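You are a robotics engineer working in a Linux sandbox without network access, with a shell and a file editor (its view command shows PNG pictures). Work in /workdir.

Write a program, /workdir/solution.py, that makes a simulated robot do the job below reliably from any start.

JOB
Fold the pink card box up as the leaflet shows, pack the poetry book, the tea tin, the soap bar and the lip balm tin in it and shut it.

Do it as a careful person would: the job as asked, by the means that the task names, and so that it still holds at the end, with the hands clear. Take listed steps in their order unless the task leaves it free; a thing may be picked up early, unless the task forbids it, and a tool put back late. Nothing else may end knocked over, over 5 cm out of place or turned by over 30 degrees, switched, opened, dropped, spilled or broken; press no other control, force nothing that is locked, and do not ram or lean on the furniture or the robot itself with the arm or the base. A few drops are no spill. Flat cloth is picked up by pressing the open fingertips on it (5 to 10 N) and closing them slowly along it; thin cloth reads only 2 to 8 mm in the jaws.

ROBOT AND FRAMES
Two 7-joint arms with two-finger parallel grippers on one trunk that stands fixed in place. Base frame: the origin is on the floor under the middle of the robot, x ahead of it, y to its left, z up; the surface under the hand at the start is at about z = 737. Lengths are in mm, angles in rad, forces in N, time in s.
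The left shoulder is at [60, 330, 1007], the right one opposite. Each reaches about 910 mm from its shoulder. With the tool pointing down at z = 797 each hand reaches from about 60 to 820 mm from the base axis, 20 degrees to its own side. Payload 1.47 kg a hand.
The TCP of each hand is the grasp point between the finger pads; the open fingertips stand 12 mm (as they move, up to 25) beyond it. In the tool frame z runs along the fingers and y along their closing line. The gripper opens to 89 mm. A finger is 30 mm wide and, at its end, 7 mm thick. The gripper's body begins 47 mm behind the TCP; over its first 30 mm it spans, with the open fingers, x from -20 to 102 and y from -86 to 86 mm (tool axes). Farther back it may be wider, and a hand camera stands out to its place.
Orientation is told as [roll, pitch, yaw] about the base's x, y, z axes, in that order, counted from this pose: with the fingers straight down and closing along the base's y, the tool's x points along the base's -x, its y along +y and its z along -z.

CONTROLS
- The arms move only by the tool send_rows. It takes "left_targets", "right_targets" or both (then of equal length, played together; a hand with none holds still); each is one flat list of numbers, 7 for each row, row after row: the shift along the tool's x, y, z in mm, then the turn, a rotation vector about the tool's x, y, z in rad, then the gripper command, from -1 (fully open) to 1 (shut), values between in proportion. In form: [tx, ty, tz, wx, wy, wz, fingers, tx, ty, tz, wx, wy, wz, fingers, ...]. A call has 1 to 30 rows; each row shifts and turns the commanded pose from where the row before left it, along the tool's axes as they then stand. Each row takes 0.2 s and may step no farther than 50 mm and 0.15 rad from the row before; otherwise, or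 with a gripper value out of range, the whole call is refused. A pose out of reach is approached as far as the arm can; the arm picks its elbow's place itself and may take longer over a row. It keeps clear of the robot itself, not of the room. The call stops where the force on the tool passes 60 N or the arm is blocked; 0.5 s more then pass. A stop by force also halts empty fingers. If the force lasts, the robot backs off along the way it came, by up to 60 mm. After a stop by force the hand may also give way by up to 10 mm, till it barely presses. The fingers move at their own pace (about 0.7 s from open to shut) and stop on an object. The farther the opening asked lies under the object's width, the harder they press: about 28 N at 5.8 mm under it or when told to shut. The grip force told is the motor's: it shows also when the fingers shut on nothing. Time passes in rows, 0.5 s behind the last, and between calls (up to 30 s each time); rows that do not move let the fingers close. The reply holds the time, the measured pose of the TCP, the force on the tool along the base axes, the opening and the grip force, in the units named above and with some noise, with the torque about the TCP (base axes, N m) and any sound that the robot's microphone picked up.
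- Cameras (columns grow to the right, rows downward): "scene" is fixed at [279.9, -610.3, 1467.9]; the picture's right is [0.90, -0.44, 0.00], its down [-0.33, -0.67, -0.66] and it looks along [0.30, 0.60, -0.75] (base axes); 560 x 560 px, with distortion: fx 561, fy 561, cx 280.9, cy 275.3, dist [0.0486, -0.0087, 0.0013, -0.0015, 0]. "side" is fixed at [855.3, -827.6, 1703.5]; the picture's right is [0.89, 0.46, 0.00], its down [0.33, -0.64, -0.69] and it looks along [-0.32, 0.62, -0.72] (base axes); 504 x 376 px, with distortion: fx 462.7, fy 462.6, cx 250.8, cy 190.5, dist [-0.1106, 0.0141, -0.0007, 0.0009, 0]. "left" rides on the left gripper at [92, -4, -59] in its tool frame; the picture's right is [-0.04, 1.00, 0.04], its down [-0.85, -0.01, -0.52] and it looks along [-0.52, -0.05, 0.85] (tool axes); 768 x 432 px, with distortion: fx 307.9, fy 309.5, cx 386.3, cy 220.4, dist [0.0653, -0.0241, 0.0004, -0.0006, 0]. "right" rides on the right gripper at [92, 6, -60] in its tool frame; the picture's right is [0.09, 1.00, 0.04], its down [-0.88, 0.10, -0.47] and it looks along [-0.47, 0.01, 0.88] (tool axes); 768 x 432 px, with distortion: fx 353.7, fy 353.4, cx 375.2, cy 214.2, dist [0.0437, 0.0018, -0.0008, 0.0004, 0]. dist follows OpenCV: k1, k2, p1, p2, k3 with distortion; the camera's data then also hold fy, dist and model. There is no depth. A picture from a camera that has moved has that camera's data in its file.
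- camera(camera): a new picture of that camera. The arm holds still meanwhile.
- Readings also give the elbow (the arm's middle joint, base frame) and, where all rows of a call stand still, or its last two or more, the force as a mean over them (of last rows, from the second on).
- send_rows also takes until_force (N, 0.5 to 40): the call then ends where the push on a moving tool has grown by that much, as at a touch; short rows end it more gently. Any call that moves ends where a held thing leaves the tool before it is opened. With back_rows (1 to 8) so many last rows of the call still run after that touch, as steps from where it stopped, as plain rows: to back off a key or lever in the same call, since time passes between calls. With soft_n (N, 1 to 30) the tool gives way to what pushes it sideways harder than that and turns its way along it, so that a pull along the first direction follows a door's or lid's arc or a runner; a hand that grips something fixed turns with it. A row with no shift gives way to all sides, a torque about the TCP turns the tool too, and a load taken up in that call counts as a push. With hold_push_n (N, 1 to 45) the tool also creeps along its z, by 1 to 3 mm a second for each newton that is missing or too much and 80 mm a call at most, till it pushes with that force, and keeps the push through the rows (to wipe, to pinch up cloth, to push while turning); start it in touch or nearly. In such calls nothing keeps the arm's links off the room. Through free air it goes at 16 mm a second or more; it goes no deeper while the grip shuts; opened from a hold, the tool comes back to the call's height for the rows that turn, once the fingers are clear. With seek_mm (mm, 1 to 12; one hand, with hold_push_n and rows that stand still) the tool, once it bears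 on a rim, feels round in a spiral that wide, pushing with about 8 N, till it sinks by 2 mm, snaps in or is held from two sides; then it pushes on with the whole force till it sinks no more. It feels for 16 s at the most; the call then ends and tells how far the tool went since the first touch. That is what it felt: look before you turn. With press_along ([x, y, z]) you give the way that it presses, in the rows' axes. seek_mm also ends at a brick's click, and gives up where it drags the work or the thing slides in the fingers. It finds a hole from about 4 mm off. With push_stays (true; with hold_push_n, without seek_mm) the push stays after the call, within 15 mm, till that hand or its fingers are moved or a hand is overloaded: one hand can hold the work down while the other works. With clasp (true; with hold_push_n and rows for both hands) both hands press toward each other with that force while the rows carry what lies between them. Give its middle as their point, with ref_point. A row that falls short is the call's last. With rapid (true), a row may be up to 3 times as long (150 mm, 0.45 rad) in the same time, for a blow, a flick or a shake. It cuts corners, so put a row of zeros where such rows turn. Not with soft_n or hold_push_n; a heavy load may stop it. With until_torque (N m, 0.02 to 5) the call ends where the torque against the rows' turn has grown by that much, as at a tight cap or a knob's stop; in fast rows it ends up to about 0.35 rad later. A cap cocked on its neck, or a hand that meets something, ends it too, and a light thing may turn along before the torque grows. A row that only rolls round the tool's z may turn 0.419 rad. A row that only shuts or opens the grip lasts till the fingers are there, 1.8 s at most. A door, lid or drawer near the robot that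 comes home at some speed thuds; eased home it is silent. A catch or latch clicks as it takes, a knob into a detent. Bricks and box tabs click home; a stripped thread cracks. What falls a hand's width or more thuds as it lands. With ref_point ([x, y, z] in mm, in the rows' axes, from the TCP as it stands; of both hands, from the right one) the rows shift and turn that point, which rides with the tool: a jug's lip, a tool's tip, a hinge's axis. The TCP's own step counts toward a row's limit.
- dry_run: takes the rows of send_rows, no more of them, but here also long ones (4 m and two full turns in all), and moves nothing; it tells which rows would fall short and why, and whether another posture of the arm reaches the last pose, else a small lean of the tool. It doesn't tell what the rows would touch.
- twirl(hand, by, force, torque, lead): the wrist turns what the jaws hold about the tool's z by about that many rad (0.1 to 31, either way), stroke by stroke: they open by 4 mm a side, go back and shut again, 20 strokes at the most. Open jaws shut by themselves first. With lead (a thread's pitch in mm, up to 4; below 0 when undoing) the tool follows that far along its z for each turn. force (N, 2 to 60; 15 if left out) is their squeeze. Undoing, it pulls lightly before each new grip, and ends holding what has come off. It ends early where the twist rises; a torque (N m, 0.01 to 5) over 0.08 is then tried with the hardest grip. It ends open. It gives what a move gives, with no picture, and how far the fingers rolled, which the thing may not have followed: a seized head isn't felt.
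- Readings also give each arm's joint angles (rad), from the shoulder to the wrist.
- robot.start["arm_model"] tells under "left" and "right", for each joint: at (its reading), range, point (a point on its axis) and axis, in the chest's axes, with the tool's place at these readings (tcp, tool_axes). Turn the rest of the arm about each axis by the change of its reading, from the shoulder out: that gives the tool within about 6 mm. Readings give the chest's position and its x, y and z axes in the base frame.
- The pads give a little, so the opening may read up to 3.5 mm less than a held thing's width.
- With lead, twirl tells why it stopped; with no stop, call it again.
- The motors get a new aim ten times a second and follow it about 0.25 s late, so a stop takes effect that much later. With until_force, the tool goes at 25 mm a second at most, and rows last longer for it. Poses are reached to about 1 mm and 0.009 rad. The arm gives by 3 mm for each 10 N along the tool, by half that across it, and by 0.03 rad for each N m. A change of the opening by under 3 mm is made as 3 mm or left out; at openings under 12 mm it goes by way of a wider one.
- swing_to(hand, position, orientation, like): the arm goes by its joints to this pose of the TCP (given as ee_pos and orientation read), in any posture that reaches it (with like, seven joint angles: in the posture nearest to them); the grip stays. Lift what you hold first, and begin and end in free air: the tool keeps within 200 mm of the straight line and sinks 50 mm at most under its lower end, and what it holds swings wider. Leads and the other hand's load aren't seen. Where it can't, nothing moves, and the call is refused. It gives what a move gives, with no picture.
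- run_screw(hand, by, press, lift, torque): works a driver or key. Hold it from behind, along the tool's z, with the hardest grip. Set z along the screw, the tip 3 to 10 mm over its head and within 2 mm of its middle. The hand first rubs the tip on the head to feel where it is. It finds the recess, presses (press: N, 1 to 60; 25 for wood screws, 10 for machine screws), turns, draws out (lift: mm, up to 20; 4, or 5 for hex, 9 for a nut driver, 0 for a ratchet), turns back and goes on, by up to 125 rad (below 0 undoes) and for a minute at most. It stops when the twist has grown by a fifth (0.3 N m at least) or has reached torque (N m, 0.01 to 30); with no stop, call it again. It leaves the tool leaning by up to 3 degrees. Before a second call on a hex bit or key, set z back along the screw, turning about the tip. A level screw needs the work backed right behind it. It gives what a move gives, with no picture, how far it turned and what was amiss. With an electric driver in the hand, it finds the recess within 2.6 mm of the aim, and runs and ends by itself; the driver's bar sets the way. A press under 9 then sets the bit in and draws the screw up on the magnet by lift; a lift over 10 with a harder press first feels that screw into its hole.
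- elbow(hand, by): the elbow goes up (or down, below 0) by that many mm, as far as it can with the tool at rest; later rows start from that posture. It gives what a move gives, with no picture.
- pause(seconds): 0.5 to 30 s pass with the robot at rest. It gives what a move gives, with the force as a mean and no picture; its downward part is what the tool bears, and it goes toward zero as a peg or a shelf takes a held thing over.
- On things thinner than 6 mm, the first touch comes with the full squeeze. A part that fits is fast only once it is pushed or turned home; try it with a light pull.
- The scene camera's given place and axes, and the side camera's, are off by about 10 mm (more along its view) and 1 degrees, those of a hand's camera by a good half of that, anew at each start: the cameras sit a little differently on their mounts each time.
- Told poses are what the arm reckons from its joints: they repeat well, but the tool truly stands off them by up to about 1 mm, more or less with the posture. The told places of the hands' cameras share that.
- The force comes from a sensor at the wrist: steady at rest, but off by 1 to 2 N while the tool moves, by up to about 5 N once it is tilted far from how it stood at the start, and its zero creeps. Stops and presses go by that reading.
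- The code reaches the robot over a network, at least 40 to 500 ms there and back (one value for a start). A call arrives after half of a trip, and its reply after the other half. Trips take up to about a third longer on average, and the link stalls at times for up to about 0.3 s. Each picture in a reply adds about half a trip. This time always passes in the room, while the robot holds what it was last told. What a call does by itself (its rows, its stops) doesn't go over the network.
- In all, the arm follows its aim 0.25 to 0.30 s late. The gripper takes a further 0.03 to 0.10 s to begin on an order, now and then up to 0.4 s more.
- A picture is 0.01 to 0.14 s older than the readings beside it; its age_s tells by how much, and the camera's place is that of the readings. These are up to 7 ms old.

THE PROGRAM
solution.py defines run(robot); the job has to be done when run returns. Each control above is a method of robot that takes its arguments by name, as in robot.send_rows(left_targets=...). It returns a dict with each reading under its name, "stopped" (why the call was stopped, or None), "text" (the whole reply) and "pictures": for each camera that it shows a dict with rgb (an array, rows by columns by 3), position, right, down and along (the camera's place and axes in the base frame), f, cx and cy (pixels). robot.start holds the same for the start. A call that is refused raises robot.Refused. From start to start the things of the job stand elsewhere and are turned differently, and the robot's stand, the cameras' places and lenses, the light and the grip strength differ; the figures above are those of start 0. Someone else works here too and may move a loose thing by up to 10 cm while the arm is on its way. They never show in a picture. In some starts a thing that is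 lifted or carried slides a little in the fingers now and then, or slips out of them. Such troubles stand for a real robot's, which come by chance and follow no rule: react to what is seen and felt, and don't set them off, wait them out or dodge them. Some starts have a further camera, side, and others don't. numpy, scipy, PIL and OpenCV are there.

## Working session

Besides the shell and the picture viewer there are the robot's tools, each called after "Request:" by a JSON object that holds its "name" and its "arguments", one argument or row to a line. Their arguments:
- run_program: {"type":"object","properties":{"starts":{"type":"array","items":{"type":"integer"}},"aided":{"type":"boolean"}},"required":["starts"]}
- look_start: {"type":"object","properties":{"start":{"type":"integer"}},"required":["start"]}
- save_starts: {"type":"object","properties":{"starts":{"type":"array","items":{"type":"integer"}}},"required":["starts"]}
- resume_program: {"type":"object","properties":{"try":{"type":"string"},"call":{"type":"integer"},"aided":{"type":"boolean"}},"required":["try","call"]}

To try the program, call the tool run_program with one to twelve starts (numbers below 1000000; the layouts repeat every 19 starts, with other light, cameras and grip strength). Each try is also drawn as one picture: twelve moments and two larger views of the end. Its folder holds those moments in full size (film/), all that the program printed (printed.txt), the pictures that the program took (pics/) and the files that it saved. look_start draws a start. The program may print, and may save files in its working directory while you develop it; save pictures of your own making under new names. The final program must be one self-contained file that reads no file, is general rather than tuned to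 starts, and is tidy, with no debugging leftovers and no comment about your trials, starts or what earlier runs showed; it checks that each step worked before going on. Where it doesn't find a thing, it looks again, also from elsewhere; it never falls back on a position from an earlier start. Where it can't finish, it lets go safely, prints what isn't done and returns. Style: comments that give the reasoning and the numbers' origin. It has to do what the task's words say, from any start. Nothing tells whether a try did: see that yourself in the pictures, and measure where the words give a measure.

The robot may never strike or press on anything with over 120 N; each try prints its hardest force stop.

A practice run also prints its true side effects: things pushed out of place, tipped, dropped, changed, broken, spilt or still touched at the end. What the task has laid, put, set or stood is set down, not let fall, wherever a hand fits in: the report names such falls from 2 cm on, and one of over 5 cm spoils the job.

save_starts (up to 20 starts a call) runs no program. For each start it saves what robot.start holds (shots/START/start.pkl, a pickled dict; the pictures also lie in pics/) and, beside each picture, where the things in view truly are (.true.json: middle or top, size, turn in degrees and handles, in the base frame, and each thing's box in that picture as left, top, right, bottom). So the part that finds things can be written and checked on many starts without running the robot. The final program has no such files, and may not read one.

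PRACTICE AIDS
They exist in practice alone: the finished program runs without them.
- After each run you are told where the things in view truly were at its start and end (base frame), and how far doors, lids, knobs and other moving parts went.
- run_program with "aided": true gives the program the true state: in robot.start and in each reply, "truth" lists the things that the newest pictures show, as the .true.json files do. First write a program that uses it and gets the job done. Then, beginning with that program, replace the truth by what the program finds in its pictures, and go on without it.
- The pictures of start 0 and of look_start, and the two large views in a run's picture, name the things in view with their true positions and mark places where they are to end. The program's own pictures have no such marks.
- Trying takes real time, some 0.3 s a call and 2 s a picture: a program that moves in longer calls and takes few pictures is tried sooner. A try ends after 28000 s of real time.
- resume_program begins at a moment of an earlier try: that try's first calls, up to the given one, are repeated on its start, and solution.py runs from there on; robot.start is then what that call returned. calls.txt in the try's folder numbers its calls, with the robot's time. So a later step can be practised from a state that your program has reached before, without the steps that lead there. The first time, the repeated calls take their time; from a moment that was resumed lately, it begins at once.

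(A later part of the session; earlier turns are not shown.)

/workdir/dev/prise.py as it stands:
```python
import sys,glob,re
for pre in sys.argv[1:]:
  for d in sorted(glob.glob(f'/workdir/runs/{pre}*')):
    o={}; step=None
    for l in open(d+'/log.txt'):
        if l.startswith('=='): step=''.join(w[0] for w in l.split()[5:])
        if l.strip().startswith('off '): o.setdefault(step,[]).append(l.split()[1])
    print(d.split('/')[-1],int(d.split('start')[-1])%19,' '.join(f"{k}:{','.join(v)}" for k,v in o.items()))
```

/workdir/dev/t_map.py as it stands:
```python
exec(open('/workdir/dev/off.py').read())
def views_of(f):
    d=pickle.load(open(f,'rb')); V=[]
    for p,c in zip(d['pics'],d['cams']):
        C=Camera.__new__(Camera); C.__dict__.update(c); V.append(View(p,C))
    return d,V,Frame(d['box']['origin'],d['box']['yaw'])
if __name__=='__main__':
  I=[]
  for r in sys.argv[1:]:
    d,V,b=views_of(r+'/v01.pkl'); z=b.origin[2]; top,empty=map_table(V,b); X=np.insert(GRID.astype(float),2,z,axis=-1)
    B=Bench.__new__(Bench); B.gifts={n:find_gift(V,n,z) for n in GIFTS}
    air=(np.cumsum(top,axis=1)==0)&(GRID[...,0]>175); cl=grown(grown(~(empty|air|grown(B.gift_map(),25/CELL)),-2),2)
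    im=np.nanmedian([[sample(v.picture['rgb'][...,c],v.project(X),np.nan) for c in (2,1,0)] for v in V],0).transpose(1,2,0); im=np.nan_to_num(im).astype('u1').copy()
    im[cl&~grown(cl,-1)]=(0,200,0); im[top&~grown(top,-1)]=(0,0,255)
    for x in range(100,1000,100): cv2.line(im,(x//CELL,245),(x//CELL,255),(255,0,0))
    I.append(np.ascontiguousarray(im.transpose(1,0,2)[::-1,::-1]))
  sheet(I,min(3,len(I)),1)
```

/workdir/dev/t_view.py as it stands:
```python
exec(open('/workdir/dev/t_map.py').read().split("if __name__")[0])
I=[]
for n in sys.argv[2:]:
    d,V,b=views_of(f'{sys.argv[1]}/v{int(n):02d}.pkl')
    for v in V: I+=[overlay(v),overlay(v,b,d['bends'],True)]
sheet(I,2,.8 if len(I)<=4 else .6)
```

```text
truly, at the end (base frame, mm): pink card box middle [415.0, 52.0, 740.0], turned -88.0 degrees; poetry book middle [422.0, 29.0, 750.0], turned 92.0 degrees; pink card box inside top [417.0, 52.0, 741.0], turned -88.0 degrees; tea tin middle [421.0, 73.0, 750.0], turned 92.0 degrees; soap bar middle [416.0, 119.0, 750.0], turned 92.0 degrees; lip balm tin middle [416.0, -17.0, 750.0], turned 97.0 degrees; pink card box right lid wing middle [424.0, -49.0, 767.0], turned to 91.5 degrees (shut 90.0, open 0.0); pink card box left lid wing middle [416.0, 154.0, 767.0], turned to 92.0 degrees (shut 90.0, open 0.0); pink card box right side middle [419.0, -54.0, 761.0], turned to 89.9 degrees (shut 90.0, open 0.0); pink card box left side middle [411.0, 159.0, 761.0], turned to 90.2 degrees (shut 90.0, open 0.0); pink card box right back ear middle [469.0, -28.0, 761.0], turned to 89.3 degrees (shut 90.0, open 0.0); pink card box left back ear middle [463.0, 136.0, 761.0], turned to 89.3 degrees (shut 90.0, open 0.0); pink card box right front ear middle [368.0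, -29.0, 761.0], turned to 89.5 degrees (shut 90.0, open 0.0); pink card box left front ear middle [361.0, 129.0, 761.0], turned to 89.5 degrees (shut 90.0, open 0.0); pink card box lid middle [422.0, 52.0, 783.0], turned to 93.0 degrees (shut 90.0, open 0.0); pink card box wall top middle [364.0, 50.0, 782.0], turned to 94.3 degrees (shut 90.0, open 0.0)
truly, parts that move: pink card box left side turns from 90 (shut) to 0 (open) degrees: 0 at the start, 0 to 150.2 on the way, 90.2 at the end; pink card box left front ear turns from 90 (shut) to 0 (open) degrees: -0 at the start, -43.4 to 153.4 on the way, 89.5 at the end; pink card box right side turns from 90 (shut) to 0 (open) degrees: 0 at the start, 0 to 151.5 on the way, 89.9 at the end; pink card box right front ear turns from 90 (shut) to 0 (open) degrees: -0 at the start, -48.1 to 154 on the way, 89.5 at the end; pink card box left back ear turns from 90 (shut) to 0 (open) degrees: 0 at the start, -43.3 to 151.1 on the way, 89.3 at the end; pink card box right back ear turns from 90 (shut) to 0 (open) degrees: 0 at the start, -48.1 to 154.3 on the way, 89.3 at the end; pink card box right lid wing turns from 90 (shut) to 0 (open) degrees: 0 at the start, 0 to 155.8 on the way, 91.5 at the end; pink card box left lid wing turns from 90 (shut) to 0 (open) degrees: 0 at the start, 0 to 156.8 on the way, 92 at the end
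The box is folded, packed and shut.

start 1098: the program ran to its end; ended at 1022 s after 422 calls; force stops 0; side effects: none; picture: runs/064_start1098/film.png
truly, at the start (base frame, mm): pink card box middle [525.0, 21.0, 744.0], turned -93.0 degrees; poetry book middle [435.0, 258.0, 750.0], turned 151.0 degrees; pink card box inside top [526.0, 21.0, 745.0], turned -93.0 degrees; tea tin middle [629.0, -237.0, 751.0], turned -144.0 degrees; soap bar middle [463.0, -213.0, 752.0], turned 84.0 degrees; lip balm tin middle [664.0, 220.0, 751.0], turned 99.0 degrees; pink card box left side middle [531.0, 149.0, 744.0], turned to 0.0 degrees (shut 90.0, open 0.0); pink card box left back ear middle [606.0, 145.0, 744.0], turned to 0.0 degrees (shut 90.0, open 0.0); pink card box left front ear middle [453.0, 152.0, 744.0], turned to -0.0 degrees (shut 90.0, open 0.0); pink card box left lid wing middle [679.0, 131.0, 744.0], turned to 0.0 degrees (shut 90.0, open 0.0); pink card box back wall middle [600.0, 17.0, 744.0], turned to -0.0 degrees (shut 90.0, open 0.0); pink card box right front ear middle [441.0, -103.0, 744.0], turned to -0.0 degrees (shut 90.0, open 0.0); pink card box front wall middle [449.0, 24.0, 744.0], turned to -0.0 degrees (shut 90.0, open 0.0); pink card box right side middle [518.0, -107.0, 744.0], turned to 0.0 degrees (shut 90.0, open 0.0); pink card box lid middle [671.0, 14.0, 744.0], turned to -0.0 degrees (shut 90.0, open 0.0); pink card box wall top middle [424.0, 25.0, 744.0], turned to -0.0 degrees (shut 90.0, open 0.0)
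truly, at the end (base frame, mm): pink card box middle [418.0, 49.0, 744.0], turned -86.0 degrees; poetry book middle [427.0, 31.0, 753.0], turned 94.0 degrees; pink card box inside top [420.0, 50.0, 745.0], turned -86.0 degrees; tea tin middle [423.0, 76.0, 754.0], turned -86.0 degrees; soap bar middle [416.0, 118.0, 755.0], turned -86.0 degrees; lip balm tin middle [426.0, -20.0, 754.0], turned 17.0 degrees; pink card box left lid wing middle [416.0, 151.0, 771.0], turned to 91.8 degrees (shut 90.0, open 0.0); pink card box right lid wing middle [430.0, -51.0, 771.0], turned to 93.0 degrees (shut 90.0, open 0.0); pink card box left side middle [411.0, 156.0, 765.0], turned to 90.2 degrees (shut 90.0, open 0.0); pink card box right side middle [426.0, -57.0, 765.0], turned to 90.1 degrees (shut 90.0, open 0.0); pink card box left back ear middle [463.0, 135.0, 765.0], turned to 89.4 degrees (shut 90.0, open 0.0); pink card box right back ear middle [475.0, -29.0, 765.0], turned to 89.3 degrees (shut 90.0, open 0.0); pink card box left front ear middle [362.0, 125.0, 765.0], turned to 89.5 degrees (shut 90.0, open 0.0); pink card box right front ear middle [373.0, -33.0, 765.0], turned to 89.5 degrees (shut 90.0, open 0.0); pink card box lid middle [426.0, 50.0, 787.0], turned to 93.1 degrees (shut 90.0, open 0.0); pink card box back wall middle [474.0, 53.0, 765.0], turned to 87.0 degrees (shut 90.0, open 0.0)
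truly, parts that move: pink card box left side turns from 90 (shut) to 0 (open) degrees: 0 at the start, 0 to 152 on the way, 90.2 at the end; pink card box left back ear turns from 90 (shut) to 0 (open) degrees: 0 at the start, -50 to 151.8 on the way, 89.4 at the end; pink card box left front ear turns from 90 (shut) to 0 (open) degrees: -0 at the start, -50 to 155.9 on the way, 89.5 at the end; pink card box left lid wing turns from 90 (shut) to 0 (open) degrees: 0 at the start, 0 to 155.7 on the way, 91.8 at the end; pink card box back wall turns from 90 (shut) to 0 (open) degrees: -0 at the start, -0.1 to 90.7 on the way, 87 at the end; pink card box right front ear turns from 90 (shut) to 0 (open) degrees: -0 at the start, -52.4 to 154.4 on the way, 89.5 at the end; pink card box front wall turns from 90 (shut) to 0 (open) degrees: -0 at the start, -0.1 to 90.7 on the way, 89.4 at the end; pink card box right side turns from 90 (shut) to 0 (open) degrees: 0 at the start, 0 to 152.7 on the way, 90.1 at the end
The box is folded, packed and shut.

start 1099: the program ran to its end; ended at 868 s after 408 calls; force stops 0; side effects: none; picture: runs/064_start1099/film.png
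truly, at the start (base frame, mm): pink card box middle [410.0, -15.0, 748.0], turned -97.0 degrees; poetry book middle [679.0, 282.0, 755.0], turned -56.0 degrees; pink card box inside top [411.0, -15.0, 749.0], turned -97.0 degrees; tea tin middle [362.0, -319.0, 755.0], turned -170.0 degrees; soap bar middle [491.0, -261.0, 756.0], turned 80.0 degrees; lip balm tin middle [614.0, 164.0, 755.0], turned -125.0 degrees; pink card box right back ear middle [469.0, -151.0, 748.0], turned to 0.0 degrees (shut 90.0, open 0.0); pink card box right side middle [394.0, -142.0, 748.0], turned to 0.0 degrees (shut 90.0, open 0.0); pink card box left side middle [425.0, 112.0, 748.0], turned to 0.0 degrees (shut 90.0, open 0.0); pink card box right lid wing middle [543.0, -150.0, 748.0], turned to 0.0 degrees (shut 90.0, open 0.0); pink card box left front ear middle [348.0, 121.0, 748.0], turned to -0.0 degrees (shut 90.0, open 0.0); pink card box right front ear middle [317.0, -133.0, 748.0], turned to -0.0 degrees (shut 90.0, open 0.0); pink card box left back ear middle [500.0, 103.0, 748.0], turned to 0.0 degrees (shut 90.0, open 0.0); pink card box back wall middle [485.0, -24.0, 748.0], turned to -0.0 degrees (shut 90.0, open 0.0); pink card box lid middle [555.0, -33.0, 748.0], turned to -0.0 degrees (shut 90.0, open 0.0); pink card box left lid wing middle [572.0, 83.0, 748.0], turned to 0.0 degrees (shut 90.0, open 0.0)
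truly, at the end (base frame, mm): pink card box middle [402.0, -30.0, 748.0], turned -93.0 degrees; poetry book middle [409.0, -52.0, 758.0], turned 87.0 degrees; pink card box inside top [404.0, -30.0, 749.0], turned -93.0 degrees; tea tin middle [411.0, -7.0, 758.0], turned -94.0 degrees; soap bar middle [407.0, 37.0, 759.0], turned -94.0 degrees; lip balm tin middle [403.0, -98.0, 758.0], turned -145.0 degrees; pink card box right lid wing middle [401.0, -132.0, 776.0], turned to 91.3 degrees (shut 90.0, open 0.0); pink card box left lid wing middle [412.0, 71.0, 776.0], turned to 92.5 degrees (shut 90.0, open 0.0); pink card box right side middle [396.0, -136.0, 769.0], turned to 89.9 degrees (shut 90.0, open 0.0); pink card box left side middle [408.0, 76.0, 769.0], turned to 91.2 degrees (shut 90.0, open 0.0); pink card box right back ear middle [449.0, -115.0, 769.0], turned to 89.3 degrees (shut 90.0, open 0.0); pink card box left back ear middle [458.0, 49.0, 768.0], turned to 89.4 degrees (shut 90.0, open 0.0); pink card box right front ear middle [347.0, -107.0, 769.0], turned to 89.5 degrees (shut 90.0, open 0.0); pink card box left front ear middle [356.0, 52.0, 769.0], turned to 89.6 degrees (shut 90.0, open 0.0); pink card box lid middle [409.0, -30.0, 791.0], turned to 92.7 degrees (shut 90.0, open 0.0); pink card box back wall middle [457.0, -33.0, 769.0], turned to 87.0 degrees (shut 90.0, open 0.0)
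truly, parts that move: pink card box right back ear turns from 90 (shut) to 0 (open) degrees: 0 at the start, -47.1 to 150.7 on the way, 89.3 at the end; pink card box right side turns from 90 (shut) to 0 (open) degrees: 0 at the start, 0 to 151.2 on the way, 89.9 at the end; pink card box left side turns from 90 (shut) to 0 (open) degrees: 0 at the start, 0 to 153.7 on the way, 91.2 at the end; pink card box right lid wing turns from 90 (shut) to 0 (open) degrees: 0 at the start, 0 to 155.6 on the way, 91.3 at the end; pink card box left front ear turns from 90 (shut) to 0 (open) degrees: -0 at the start, -55.8 to 154.8 on the way, 89.6 at the end; pink card box right front ear turns from 90 (shut) to 0 (open) degrees: -0 at the start, -47.2 to 152.8 on the way, 89.5 at the end; pink card box left back ear turns from 90 (shut) to 0 (open) degrees: 0 at the start, -55.8 to 151.9 on the way, 89.4 at the end; pink card box back wall turns from 90 (shut) to 0 (open) degrees: -0 at the start, -0 to 90.7 on the way, 87 at the end
The box is folded, packed and shut.

start 1090: the program ran to its end; ended at 1021 s after 473 calls; force stops 0; side effects: none; picture: runs/064_start1090/film.png
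truly, at the start (base frame, mm): pink card box middle [507.0, -36.0, 742.0], turned 161.0 degrees; poetry book middle [445.0, -321.0, 749.0], turned 70.0 degrees; pink card box inside top [506.0, -38.0, 743.0], turned 161.0 degrees; tea tin middle [482.0, 175.0, 750.0], turned -41.0 degrees; soap bar middle [388.0, 292.0, 748.0], turned 3.0 degrees; lip balm tin middle [302.0, -151.0, 749.0], turned -167.0 degrees; pink card box right front ear middle [411.0, 79.0, 742.0], turned to -0.0 degrees (shut 90.0, open 0.0); pink card box lid flap middle [438.0, -237.0, 742.0], turned to 0.0 degrees (shut 90.0, open 0.0); pink card box inner wall middle [547.0, 82.0, 742.0], turned to -0.0 degrees (shut 90.0, open 0.0); pink card box wall top middle [539.0, 59.0, 742.0], turned to -0.0 degrees (shut 90.0, open 0.0); pink card box lid middle [459.0, -175.0, 742.0], turned to -0.0 degrees (shut 90.0, open 0.0); pink card box left lid wing middle [569.0, -215.0, 742.0], turned to 0.0 degrees (shut 90.0, open 0.0); pink card box front wall middle [531.0, 35.0, 742.0], turned to -0.0 degrees (shut 90.0, open 0.0); pink card box right side middle [385.0, 5.0, 742.0], turned to 0.0 degrees (shut 90.0, open 0.0); pink card box back wall middle [482.0, -108.0, 742.0], turned to -0.0 degrees (shut 90.0, open 0.0); pink card box left back ear middle [603.0, -149.0, 742.0], turned to 0.0 degrees (shut 90.0, open 0.0)
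truly, at the end (base frame, mm): pink card box middle [403.0, -50.0, 742.0], turned -94.0 degrees; poetry book middle [408.0, -74.0, 752.0], turned 86.0 degrees; pink card box inside top [405.0, -50.0, 743.0], turned -94.0 degrees; tea tin middle [411.0, -29.0, 753.0], turned -94.0 degrees; soap bar middle [411.0, 17.0, 751.0], turned -94.0 degrees; lip balm tin middle [401.0, -120.0, 752.0], turned -99.0 degrees; pink card box left lid wing middle [415.0, 51.0, 770.0], turned to 92.1 degrees (shut 90.0, open 0.0); pink card box right lid wing middle [400.0, -152.0, 770.0], turned to 92.8 degrees (shut 90.0, open 0.0); pink card box left side middle [411.0, 56.0, 763.0], turned to 90.5 degrees (shut 90.0, open 0.0); pink card box right side middle [395.0, -156.0, 763.0], turned to 90.3 degrees (shut 90.0, open 0.0); pink card box left back ear middle [460.0, 27.0, 763.0], turned to 89.4 degrees (shut 90.0, open 0.0); pink card box right back ear middle [447.0, -136.0, 763.0], turned to 89.4 degrees (shut 90.0, open 0.0); pink card box left front ear middle [358.0, 33.0, 763.0], turned to 89.6 degrees (shut 90.0, open 0.0); pink card box right front ear middle [346.0, -125.0, 763.0], turned to 89.6 degrees (shut 90.0, open 0.0); pink card box lid middle [410.0, -51.0, 785.0], turned to 92.5 degrees (shut 90.0, open 0.0); pink card box back wall middle [458.0, -54.0, 763.0], turned to 87.0 degrees (shut 90.0, open 0.0)
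truly, parts that move: pink card box right front ear turns from 90 (shut) to 0 (open) degrees: -0 at the start, -54 to 152.1 on the way, 89.6 at the end; pink card box lid flap turns from 90 (shut) to 0 (open) degrees: 0 at the start, 0 to 112.8 on the way, 86.8 at the end; pink card box inner wall turns from 90 (shut) to 0 (open) degrees: -0 at the start, -0 to 108.4 on the way, 84.2 at the end; pink card box wall top turns from 90 (shut) to 0 (open) degrees: -0 at the start, -0 to 98.8 on the way, 94.8 at the end; pink card box lid turns from 90 (shut) to 0 (open) degrees: -0 at the start, -0.2 to 92.5 on the way, 92.5 at the end; pink card box left lid wing turns from 90 (shut) to 0 (open) degrees: 0 at the start, 0 to 156.6 on the way, 92.1 at the end; pink card box front wall turns from 90 (shut) to 0 (open) degrees: -0 at the start, -0 to 90.7 on the way, 89.3 at the end; pink card box right side turns from 90 (shut) to 0 (open) degrees: 0 at the start, 0 to 153.1 on the way, 90.3 at the end
The box is folded, packed and shut.

start 1105: the program ran to its end; ended at 1098 s after 472 calls; force stops 0; side effects: none; picture: runs/064_start1105/film.png
truly, at the start (base frame, mm): pink card box middle [594.0, -76.0, 743.0], turned -86.0 degrees; poetry book middle [645.0, -257.0, 750.0], turned -92.0 degrees; pink card box inside top [596.0, -76.0, 745.0], turned -86.0 degrees; tea tin middle [439.0, 213.0, 751.0], turned 22.0 degrees; soap bar middle [557.0, -270.0, 751.0], turned -61.0 degrees; lip balm tin middle [581.0, 238.0, 751.0], turned 17.0 degrees; pink card box right front ear middle [525.0, -209.0, 743.0], turned to -0.0 degrees (shut 90.0, open 0.0); pink card box left front ear middle [507.0, 46.0, 743.0], turned to -0.0 degrees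 (shut 90.0, open 0.0); pink card box inner wall middle [469.0, -85.0, 743.0], turned to -0.0 degrees (shut 90.0, open 0.0); pink card box wall top middle [494.0, -83.0, 743.0], turned to -0.0 degrees (shut 90.0, open 0.0); pink card box front wall middle [518.0, -81.0, 743.0], turned to -0.0 degrees (shut 90.0, open 0.0); pink card box right side middle [603.0, -204.0, 743.0], turned to 0.0 degrees (shut 90.0, open 0.0); pink card box left side middle [585.0, 52.0, 743.0], turned to 0.0 degrees (shut 90.0, open 0.0); pink card box left back ear middle [660.0, 57.0, 743.0], turned to 0.0 degrees (shut 90.0, open 0.0); pink card box right back ear middle [678.0, -198.0, 743.0], turned to 0.0 degrees (shut 90.0, open 0.0); battery cover middle [497.0, -502.0, 752.0], turned -75.0 degrees
truly, at the end (base frame, mm): pink card box middle [445.0, 59.0, 743.0], turned -75.0 degrees; pink card box inside top [447.0, 59.0, 745.0], turned -75.0 degrees; tea tin middle [441.0, 83.0, 754.0], turned -75.0 degrees; lip balm tin middle [465.0, -5.0, 754.0], turned -106.0 degrees; pink card box right lid wing middle [477.0, -38.0, 771.0], turned to 91.1 degrees (shut 90.0, open 0.0); pink card box left lid wing middle [423.0, 159.0, 771.0], turned to 90.5 degrees (shut 90.0, open 0.0); pink card box right side middle [473.0, -44.0, 765.0], turned to 89.6 degrees (shut 90.0, open 0.0); pink card box left side middle [417.0, 162.0, 765.0], turned to 90.3 degrees (shut 90.0, open 0.0); pink card box left back ear middle [473.0, 151.0, 765.0], turned to 89.4 degrees (shut 90.0, open 0.0); pink card box right front ear middle [417.0, -31.0, 765.0], turned to 89.5 degrees (shut 90.0, open 0.0); pink card box left front ear middle [375.0, 122.0, 765.0], turned to 89.6 degrees (shut 90.0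, open 0.0); pink card box lid middle [452.0, 61.0, 786.0], turned to 93.0 degrees (shut 90.0, open 0.0); pink card box back wall middle [499.0, 73.0, 765.0], turned to 87.0 degrees (shut 90.0, open 0.0); pink card box wall top middle [396.0, 46.0, 786.0], turned to 94.0 degrees (shut 90.0, open 0.0); pink card box lid flap middle [404.0, 48.0, 769.0], turned to 86.4 degrees (shut 90.0, open 0.0); pink card box inner wall middle [400.0, 47.0, 765.0], turned to 85.0 degrees (shut 90.0, open 0.0)
truly, parts that move: pink card box right front ear turns from 90 (shut) to 0 (open) degrees: -0 at the start, -43.9 to 151.8 on the way, 89.5 at the end; pink card box left front ear turns from 90 (shut) to 0 (open) degrees: -0 at the start, -47.3 to 165 on the way, 89.6 at the end; pink card box inner wall turns from 90 (shut) to 0 (open) degrees: -0 at the start, -1.4 to 109.3 on the way, 85 at the end; pink card box wall top turns from 90 (shut) to 0 (open) degrees: -0 at the start, -1.8 to 99.2 on the way, 94 at the end; pink card box front wall turns from 90 (shut) to 0 (open) degrees: -0 at the start, -0 to 90.8 on the way, 89.3 at the end; pink card box right side turns from 90 (shut) to 0 (open) degrees: 0 at the start, 0 to 150.4 on the way, 89.6 at the end; pink card box left side turns from 90 (shut) to 0 (open) degrees: 0 at the start, 0 to 151.3 on the way, 90.3 at the end; pink card box left back ear turns from 90 (shut) to 0 (open) degrees: 0 at the start, -47.3 to 152.2 on the way, 89.4 at the end
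The box is folded, packed and shut.
```

```bash
cd /workdir && python dev/sum.py 064 | grep -v "TWISTED\|elbows" | cut -c1-200 | head -120; python dev/prise.py 064; grep -c "\] slid " runs/064*/log.txt | tr '\n' ' '
```

```text
# 064_start1067 The box is folded, packed and shut.
== [80] 181s fold the right side up
   [85] seen v08 0.73 err[ 0.9 -0. ] -0.1
== [252] 581s fold the back wall up
   [257] POOR v25 0.64 err[0.7 0.7] 0.4
== [335] 794s pack the soap bar
   pick soap bar right 29 0 [ 565.2 -281.6]
== [432] 991s shut the lid
   STATE BW=87 FW=89 IW=84 LBE=89 LFE=90 LLW=94 LS=90 L=93 LF=87 RBE=89 RFE=90 RLW=93 RS=90 WT=95
# 064_start1087 The box is folded, packed and shut.
== [377] 847s shut the lid
   STATE BW=87 FW=89 IW=84 LBE=89 LFE=90 LLW=91 LS=90 L=93 LF=86 RBE=89 RFE=90 RLW=92 RS=91 WT=95
# 064_start1088 The box is folded, packed and shut.
== [362] 805s shut the lid
   STATE BW=87 FW=89 IW=86 LBE=89 LFE=90 LLW=91 LS=90 L=93 LF=86 RBE=89 RFE=90 RLW=93 RS=90 WT=93
# 064_start1090 The box is folded, packed and shut.
== [440] 938s shut the lid
   STATE BW=87 FW=89 IW=84 LBE=89 LFE=90 LLW=92 LS=90 L=92 LF=87 RBE=89 RFE=90 RLW=93 RS=90 WT=95
# 064_start1092 The box is folded, packed and shut.
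== [140] 306s fold the front wall up
   [144] TEXT stopped in row 3 (left hand): the held thing left the tool
== [359] 771s shut the lid
   STATE BW=87 FW=89 IW=89 LBE=89 LFE=90 LLW=93 LS=90 L=93 LF=86 RBE=89 RFE=90 RLW=92 RS=90 WT=90
# 064_start1093 The box is folded, packed and shut.
== [173] 361s fold the front wall up
   [179] TEXT stopped in row 4 (right hand): the held thing left the tool
== [309] 654s pack the soap bar
   pick soap bar left 347 0 [415.9 225.8]
== [398] 824s shut the lid
   STATE BW=87 FW=89 IW=84 LBE=89 LFE=90 LLW=93 LS=91 L=93 LF=87 RBE=89 RFE=90 RLW=92 RS=90 WT=95
# 064_start1094 The box is folded, packed and shut.
== [356] 776s shut the lid
   STATE BW=87 FW=89 IW=85 LBE=89 LFE=90 LLW=92 LS=90 L=93 LF=86 RBE=89 RFE=90 RLW=92 RS=90 WT=94
# 064_start1098 The box is folded, packed and shut.
== [65] 149s fold the left side up
   [70] POOR v06 0.61 err[-0.4 1.7] 0.2
== [160] 388s fold the front wall up
   [164] TEXT stopped in row 4 (left hand): the held thing left the tool
== [204] 493s fold the back wall up
   [211] POOR v23 0.36 err[ 0.7 -1.2] -0.1
== [385] 925s shut the lid
   STATE BW=87 FW=89 IW=84 LBE=89 LFE=90 LLW=92 LS=90 L=93 LF=86 RBE=89 RFE=90 RLW=93 RS=90 WT=94
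# 064_start1099 The box is folded, packed and shut.
== [297] 645s pack the tea tin
   [310] lowered 7.3 r tip[-23.2 6.2 14.1] F[0.1 0.3 0.8] w64.0 box[ 1. -0.9 1.4] -93 0
== [318] 685s pack the poetry book
   [339] lowered 7.4 l tip[24.9 6.1 14. ] F[-0.1 -0.6 0.8] w62.3 box[ 0.6 -1.6 1.4] -93 0
== [375] 788s shut the lid
   STATE BW=87 FW=89 IW=84 LBE=89 LFE=90 LLW=92 LS=91 L=93 LF=87 RBE=89 RFE=90 RLW=91 RS=90 WT=95
# 064_start1105 The box is folded, packed and shut.
== [190] 460s fold the front wall up
   [196] TEXT stopped in row 3 (left hand): the held thing left the tool
== [238] 565s fold the back wall up
== [384] 902s pack the poetry book
   pick poetry book right 448 0 [ 654.5 -276.1]
   [401] lowered 4.4 r tip[19.1 5.4 11.1] F[0. 0. 0.7] w58.4 box[-0.2 -0.6 1.3] -76 0
== [437] 1009s shut the lid
   STATE BW=87 FW=89 IW=85 LBE=89 LFE=90 LLW=90 LS=90 L=93 LF=86 RBE=89 RFE=90 RLW=91 RS=90 WT=94
064_start1067 3 rsu:-1.6 lsu:-0.7 fwu:-6.4,-6.5,-8.6,2.0 lw:-1.1 rw:-1.5 f:-0.1
064_start1087 4 lsu:-1.2 rsu:0.1 fwu:-1.5 rw:-0.2 lw:-0.9 f:-0.9
064_start1088 5 lsu:-0.3 rsu:-1.8 fwu:2.7,0.5 rw:-1.5 lw:-0.3 f:-0.2
064_start1090 7 rsu:-0.3 lsu:-0.5 fwu:-2.6 lw:-0.7 rw:-0.2 f:0.1
064_start1092 9 lsu:-0.9 rsu:-0.9 fwu:-1.4 rw:-0.7 lw:-0.6 f:-0.9
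064_start1093 10 rsu:-0.5 lsu:-1.4 fwu:-1.7 lw:-1.5 rw:0.1 f:-0.6
064_start1094 11 lsu:-0.4 rsu:-0.3 fwu:-2.0 rw:-0.8 lw:-0.8 f:-0.3
064_start1098 15 lsu:-0.5 rsu:-1.0 fwu:-0.6 rw:-0.5 lw:-0.6 f:-0.7
064_start1099 16 rsu:-1.3 lsu:-1.4 fwu:1.1 lw:-0.9 rw:-1.1 f:-1.3
064_start1105 3 lsu:-0.4 rsu:-0.5 fwu:-1.6 rw:-0.4 lw:-0.4 f:-0.7
runs/064_start1067/log.txt:2 runs/064_start1087/log.txt:1 runs/064_start1088/log.txt:1 runs/064_start1090/log.txt:4 runs/064_start1092/log.txt:1 runs/064_start1093/log.txt:2 runs/064_start1094/log.txt:1 runs/064_start1098/log.txt:1 runs/064_start1099/log.txt:1 runs/064_start1105/log.txt:1 
```

```bash
cd /workdir; grep "heights" runs/064_start1067/log.txt; sed -n '/fold the front wall up/,/roll the inner/p' runs/064_start1067/log.txt | cut -c1-170; grep "press \| in \|slid " runs/064_start1067/log.txt | cut -c1-130 | head -14; for d in runs/064_*; do echo -n "$(grep heights $d/log.txt | grep -o '[0-9][0-9][0-9]\.[0-9]' | tr '\n' ' ') $(grep -m1 '\] slid ' $d/log.txt | sed 's/.*box//') | "; done
```

```text
heights {'left': np.float64(741.8648675727088), 'right': np.float64(744.464976630723)}
== [191] 440s fold the front wall up
[194] in r tip[ -18.7 -123.5 1.5] F[ 0.1 -0.1 0.2] w31.9 RBE=88 box[-0. -0.7 -0.2] -93 0
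   off -6.4
[195] lifted r tip[ -18. -102.5 41.3] F[ 0.1 -0.2 0.1] w31.9 box[ 0. -5.7 -0.2] -93 0
[198] in r tip[ -17.2 -123.4 -0.9] F[ 0. -0.6 0.9] w31.9 box[ 0.1 -2.7 -0.2] -93 0
   off -6.5
[199] lifted r tip[ -17.6 -101.3 40.7] F[ 0. -0.3 0.3] w31.9 box[ 0.1 -6.7 -0.2] -92 0
[202] in r tip[ -16.7 -121.3 -0.2] F[ 0. -0.5 0.4] w31.9 box[ 0.1 -3.7 -0.2] -92 0
   off -8.6
[203] lifted r tip[ -16.1 -100.1 40.6] F[ 0. -0.3 0.2] w31.9 box[ 0.1 -8.7 -0.2] -92 0
  fly miss {'right': 1.5}
[208] in r tip[ -17.5 -131. -2.7] F[ -1.1 -16.4 0. ] w34.8 box[ 0.1 -3.7 -0.2] -92 0
   off 2.0
[209] lifted r tip[ -18. -104.2 41.5] F[ 1.8 -9.4 8.7] w33.7 IW=16 WT=49 box[ 0.1 -2.7 -0.2] -92 0
[215] step4 r tip[ 18.4 -18.3 77.8] F[ 1.6 -1.7 2.1] w31.9 FW=82 IW=10 RS=84 WT=39 box[ 1. -0.6 -0.2] -92 0
  fly miss {'right': 2.2}
[220] seen v23 1.00 err[0.8 0.7] 0.2 right side=93/84 wall top=17/22
== [220] 517s roll the inner wall in
[31] slid l tip[-157.6 -11.1 -0.2] F[-2.8 -4.2 8.5] w0.0 r tip[114.2 -46.4 -0.2] F[-0.4 2.3 4.3] w0.0 box[ -30.7 -139.7 -0.2] -92 
[60] slid l tip[-138.1 113.7 -0.3] F[-1.4 -2.8 5.4] w0.0 r tip[136.3 109.3 0.1] F[0.3 1.8 2.6] w0.0 box[-0.6 1.2 -0.2] -93 0
[84] press l tip[-56. -0.2 2.5] F[ 0.8 2.1 26.9] w0.0 box[-0.4 0.1 -0.2] -93 0
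[89] in r tip[131.6 0.3 2.4] F[ 6.5 -0.2 6.7] w33.2 box[-0.9 0. -0.2] -93 0
[124] press r tip[54.6 -0.7 2. ] F[-2.2 1.8 24.5] w0.0 box[ 0.4 -0.9 -0.2] -93 0
[129] in l tip[-132.2 0. 3. ] F[-8.9 -1. 7.2] w33.7 box[ 0.7 -0.4 -0.2] -93 0
[147] press r tip[42.1 11.3 5.9] F[-0.6 -0. 25.6] w0.0 LS=89 box[ 0.2 -0.4 -0.2] -93 0
[173] press l tip[-43. 11.1 6.2] F[-0.2 -1.7 27.8] w0.0 LBE=87 box[ 0.2 -0.5 -0.2] -93 0
[194] in r tip[ -18.7 -123.5 1.5] F[ 0.1 -0.1 0.2] w31.9 RBE=88 box[-0. -0.7 -0.2] -93 0
[198] in r tip[ -17.2 -123.4 -0.9] F[ 0. -0.6 0.9] w31.9 box[ 0.1 -2.7 -0.2] -93 0
[202] in r tip[ -16.7 -121.3 -0.2] F[ 0. -0.5 0.4] w31.9 box[ 0.1 -3.7 -0.2] -92 0
[208] in r tip[ -17.5 -131. -2.7] F[ -1.1 -16.4 0. ] w34.8 box[ 0.1 -3.7 -0.2] -92 0
[227] press r tip[ 22.6 -18.9 3.9] F[-2. 6.7 13.8] w0.0 IW=58 RFE=90 box[-0.8 0.3 -0.2] -92 0
[244] press l tip[-60.7 -49.7 48.2] F[ 2. 3.4 27.7] w0.0 IW=85 WT=94 box[-0.8 -2.7 -0.2] -92 0
741.8 744.4  [ -30.7 -139.7 -0.2] -92 0 | 734.4 734.3  [ 47.7 -13.2 1.6] -88 0 | 740.7 740.7  [ 9.8 -3.4 1.2] -84 0 | 739.8 740.2  [67.6 -3.6 1.9] -171 0 | 749.1 749.3  [ 11. -79.2 1.7] -89 0 | 745.8 746.1  [ 22.9 -95.3 2. ] -89 0 | 738.3 738.1  [-14.2 -42.1 1.7] -87 0 | 742.3 742.4  [ -24.5 -109.6 1.6] -87 0 | 746.3 746.7  [16.9 -5.7 1.4] -94 0 | 741.0 742.3  [-156.6 -128.1 1.3] -85 0 | 
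```

```bash
cd /workdir && sed -n '/pack the tea tin/,/pack the lip/p' runs/064_start1099/log.txt | cut -c1-170; python dev/t_view.py runs/064_start1098 6 23
```

```text
== [297] 645s pack the tea tin
pick tea tin right 370 0 [ 360.4 -321.3]
  [299] elbow right -147 z1239 j[ 0.8 -0.8 -0.7  2.7 -0.5  1.2  0.3] 653.0
  [300] TEXT right hand out of reach, approached as far as the arm can: row 1
  [300] elbow right -19 z1273 j[ 0.1 -0.6 -0.1  2.7 -0.1  1.1 -0.1] 654.4
[302] gift tea tin h0 v32 [291.6 -28.4] -77 [65. 39.] true[291.6 -28.2 8.4] -77 [64.0, 39.0] 0
[305] gripped 65.0 r tip[291.5 -28.9 5.4] F[0.4 0. 0.4] w64.0 box[ 1. -0.9 1.4] -93 0
  fly miss {'right': 1.6}
[310] lowered 7.3 r tip[-23.2 6.2 14.1] F[0.1 0.3 0.8] w64.0 box[ 1. -0.9 1.4] -93 0
[314] gift tea tin h0 v33 [-23. 5.9] -0 [65.4 38. ] true[-23.3 6. 11.4] -0 [64.0, 39.0] 0
[318] seen v34 0.97 err[-0.6 1.6] -0.0 left wing=79/93
== [318] 685s pack the poetry book
pick poetry book left 125 0 [683.  287.1]
  fly miss {'right': 2.1}
[324] gift poetry book h0 v35 [-325.6 257.1] 37 [64.1 46.5] true[-324.1 259.2 8.4] 37 [62.0, 42.0] 0
[327] gripped 64.1 l tip[-326.6 257.6 5.2] F[-0.3 -0.7 2.7] w62.3 box[ 0.6 -1.6 1.4] -93 0
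  fly miss {'left': 1.7}
  fly miss {'left': 1.5}
  fly miss {'left': 2.3}
[339] lowered 7.4 l tip[24.9 6.1 14. ] F[-0.1 -0.6 0.8] w62.3 box[ 0.6 -1.6 1.4] -93 0
[343] gift poetry book h0 v36 [22.5 6.9] 0 [64. 44.8] true[22.3 6.4 11.4] 1 [62.0, 42.0] 0
[347] seen v37 1.00 err[-0.5 1.3] 0.0 left wing=79/93
== [347] 736s pack the lip balm tin
```

View /tmp/v.png

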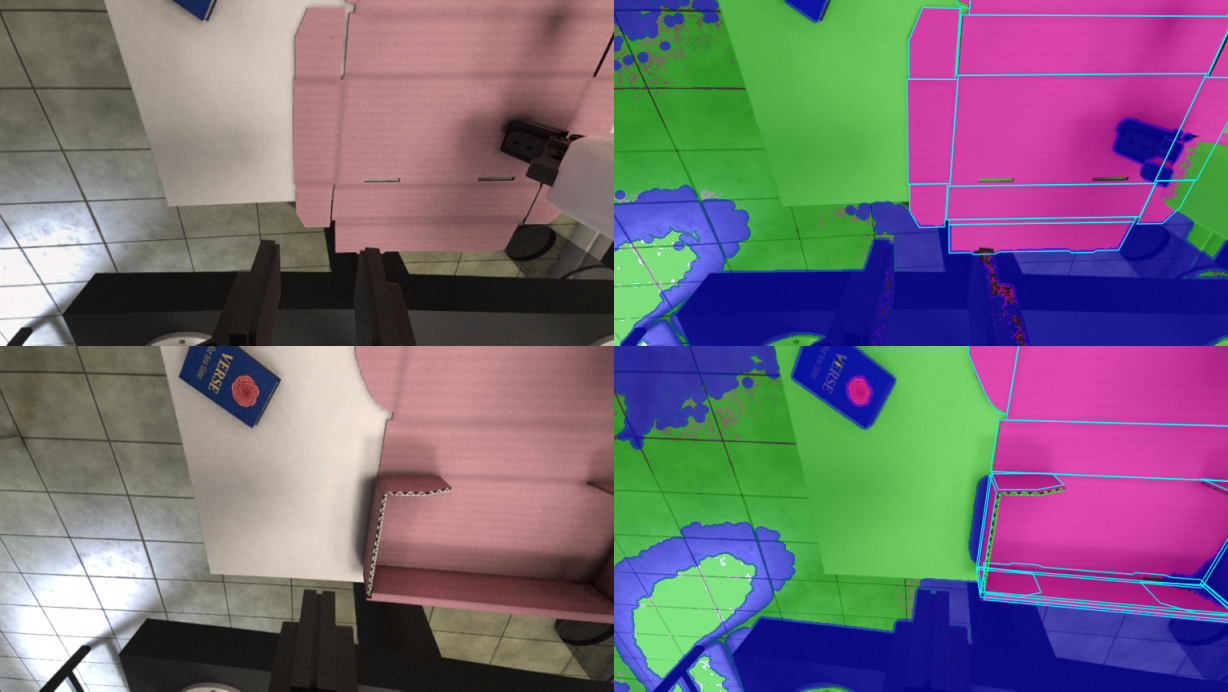

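```bash
cd /workdir && cat dev/build.sh && wc -l src/*.py
```

```text
#!/bin/bash
# usage: build.sh [experiment file]   (no argument: final, debug lines stripped)
cd /workdir
if [ -z "$1" ]; then cat src/*.py | grep -v '#D$' > solution.py
else cat src/*.py dev/dbg.py "$@" > solution.py; fi
python -c "import ast;ast.parse(open('/workdir/solution.py').read())"
   13 src/00_head.py
  267 src/10_motion.py
   81 src/20_shape.py
  310 src/30_vision.py
  251 src/35_bench.py
  355 src/40_fold.py
  223 src/50_carry.py
  149 src/60_place.py
   84 src/70_run.py
 1733 total
```

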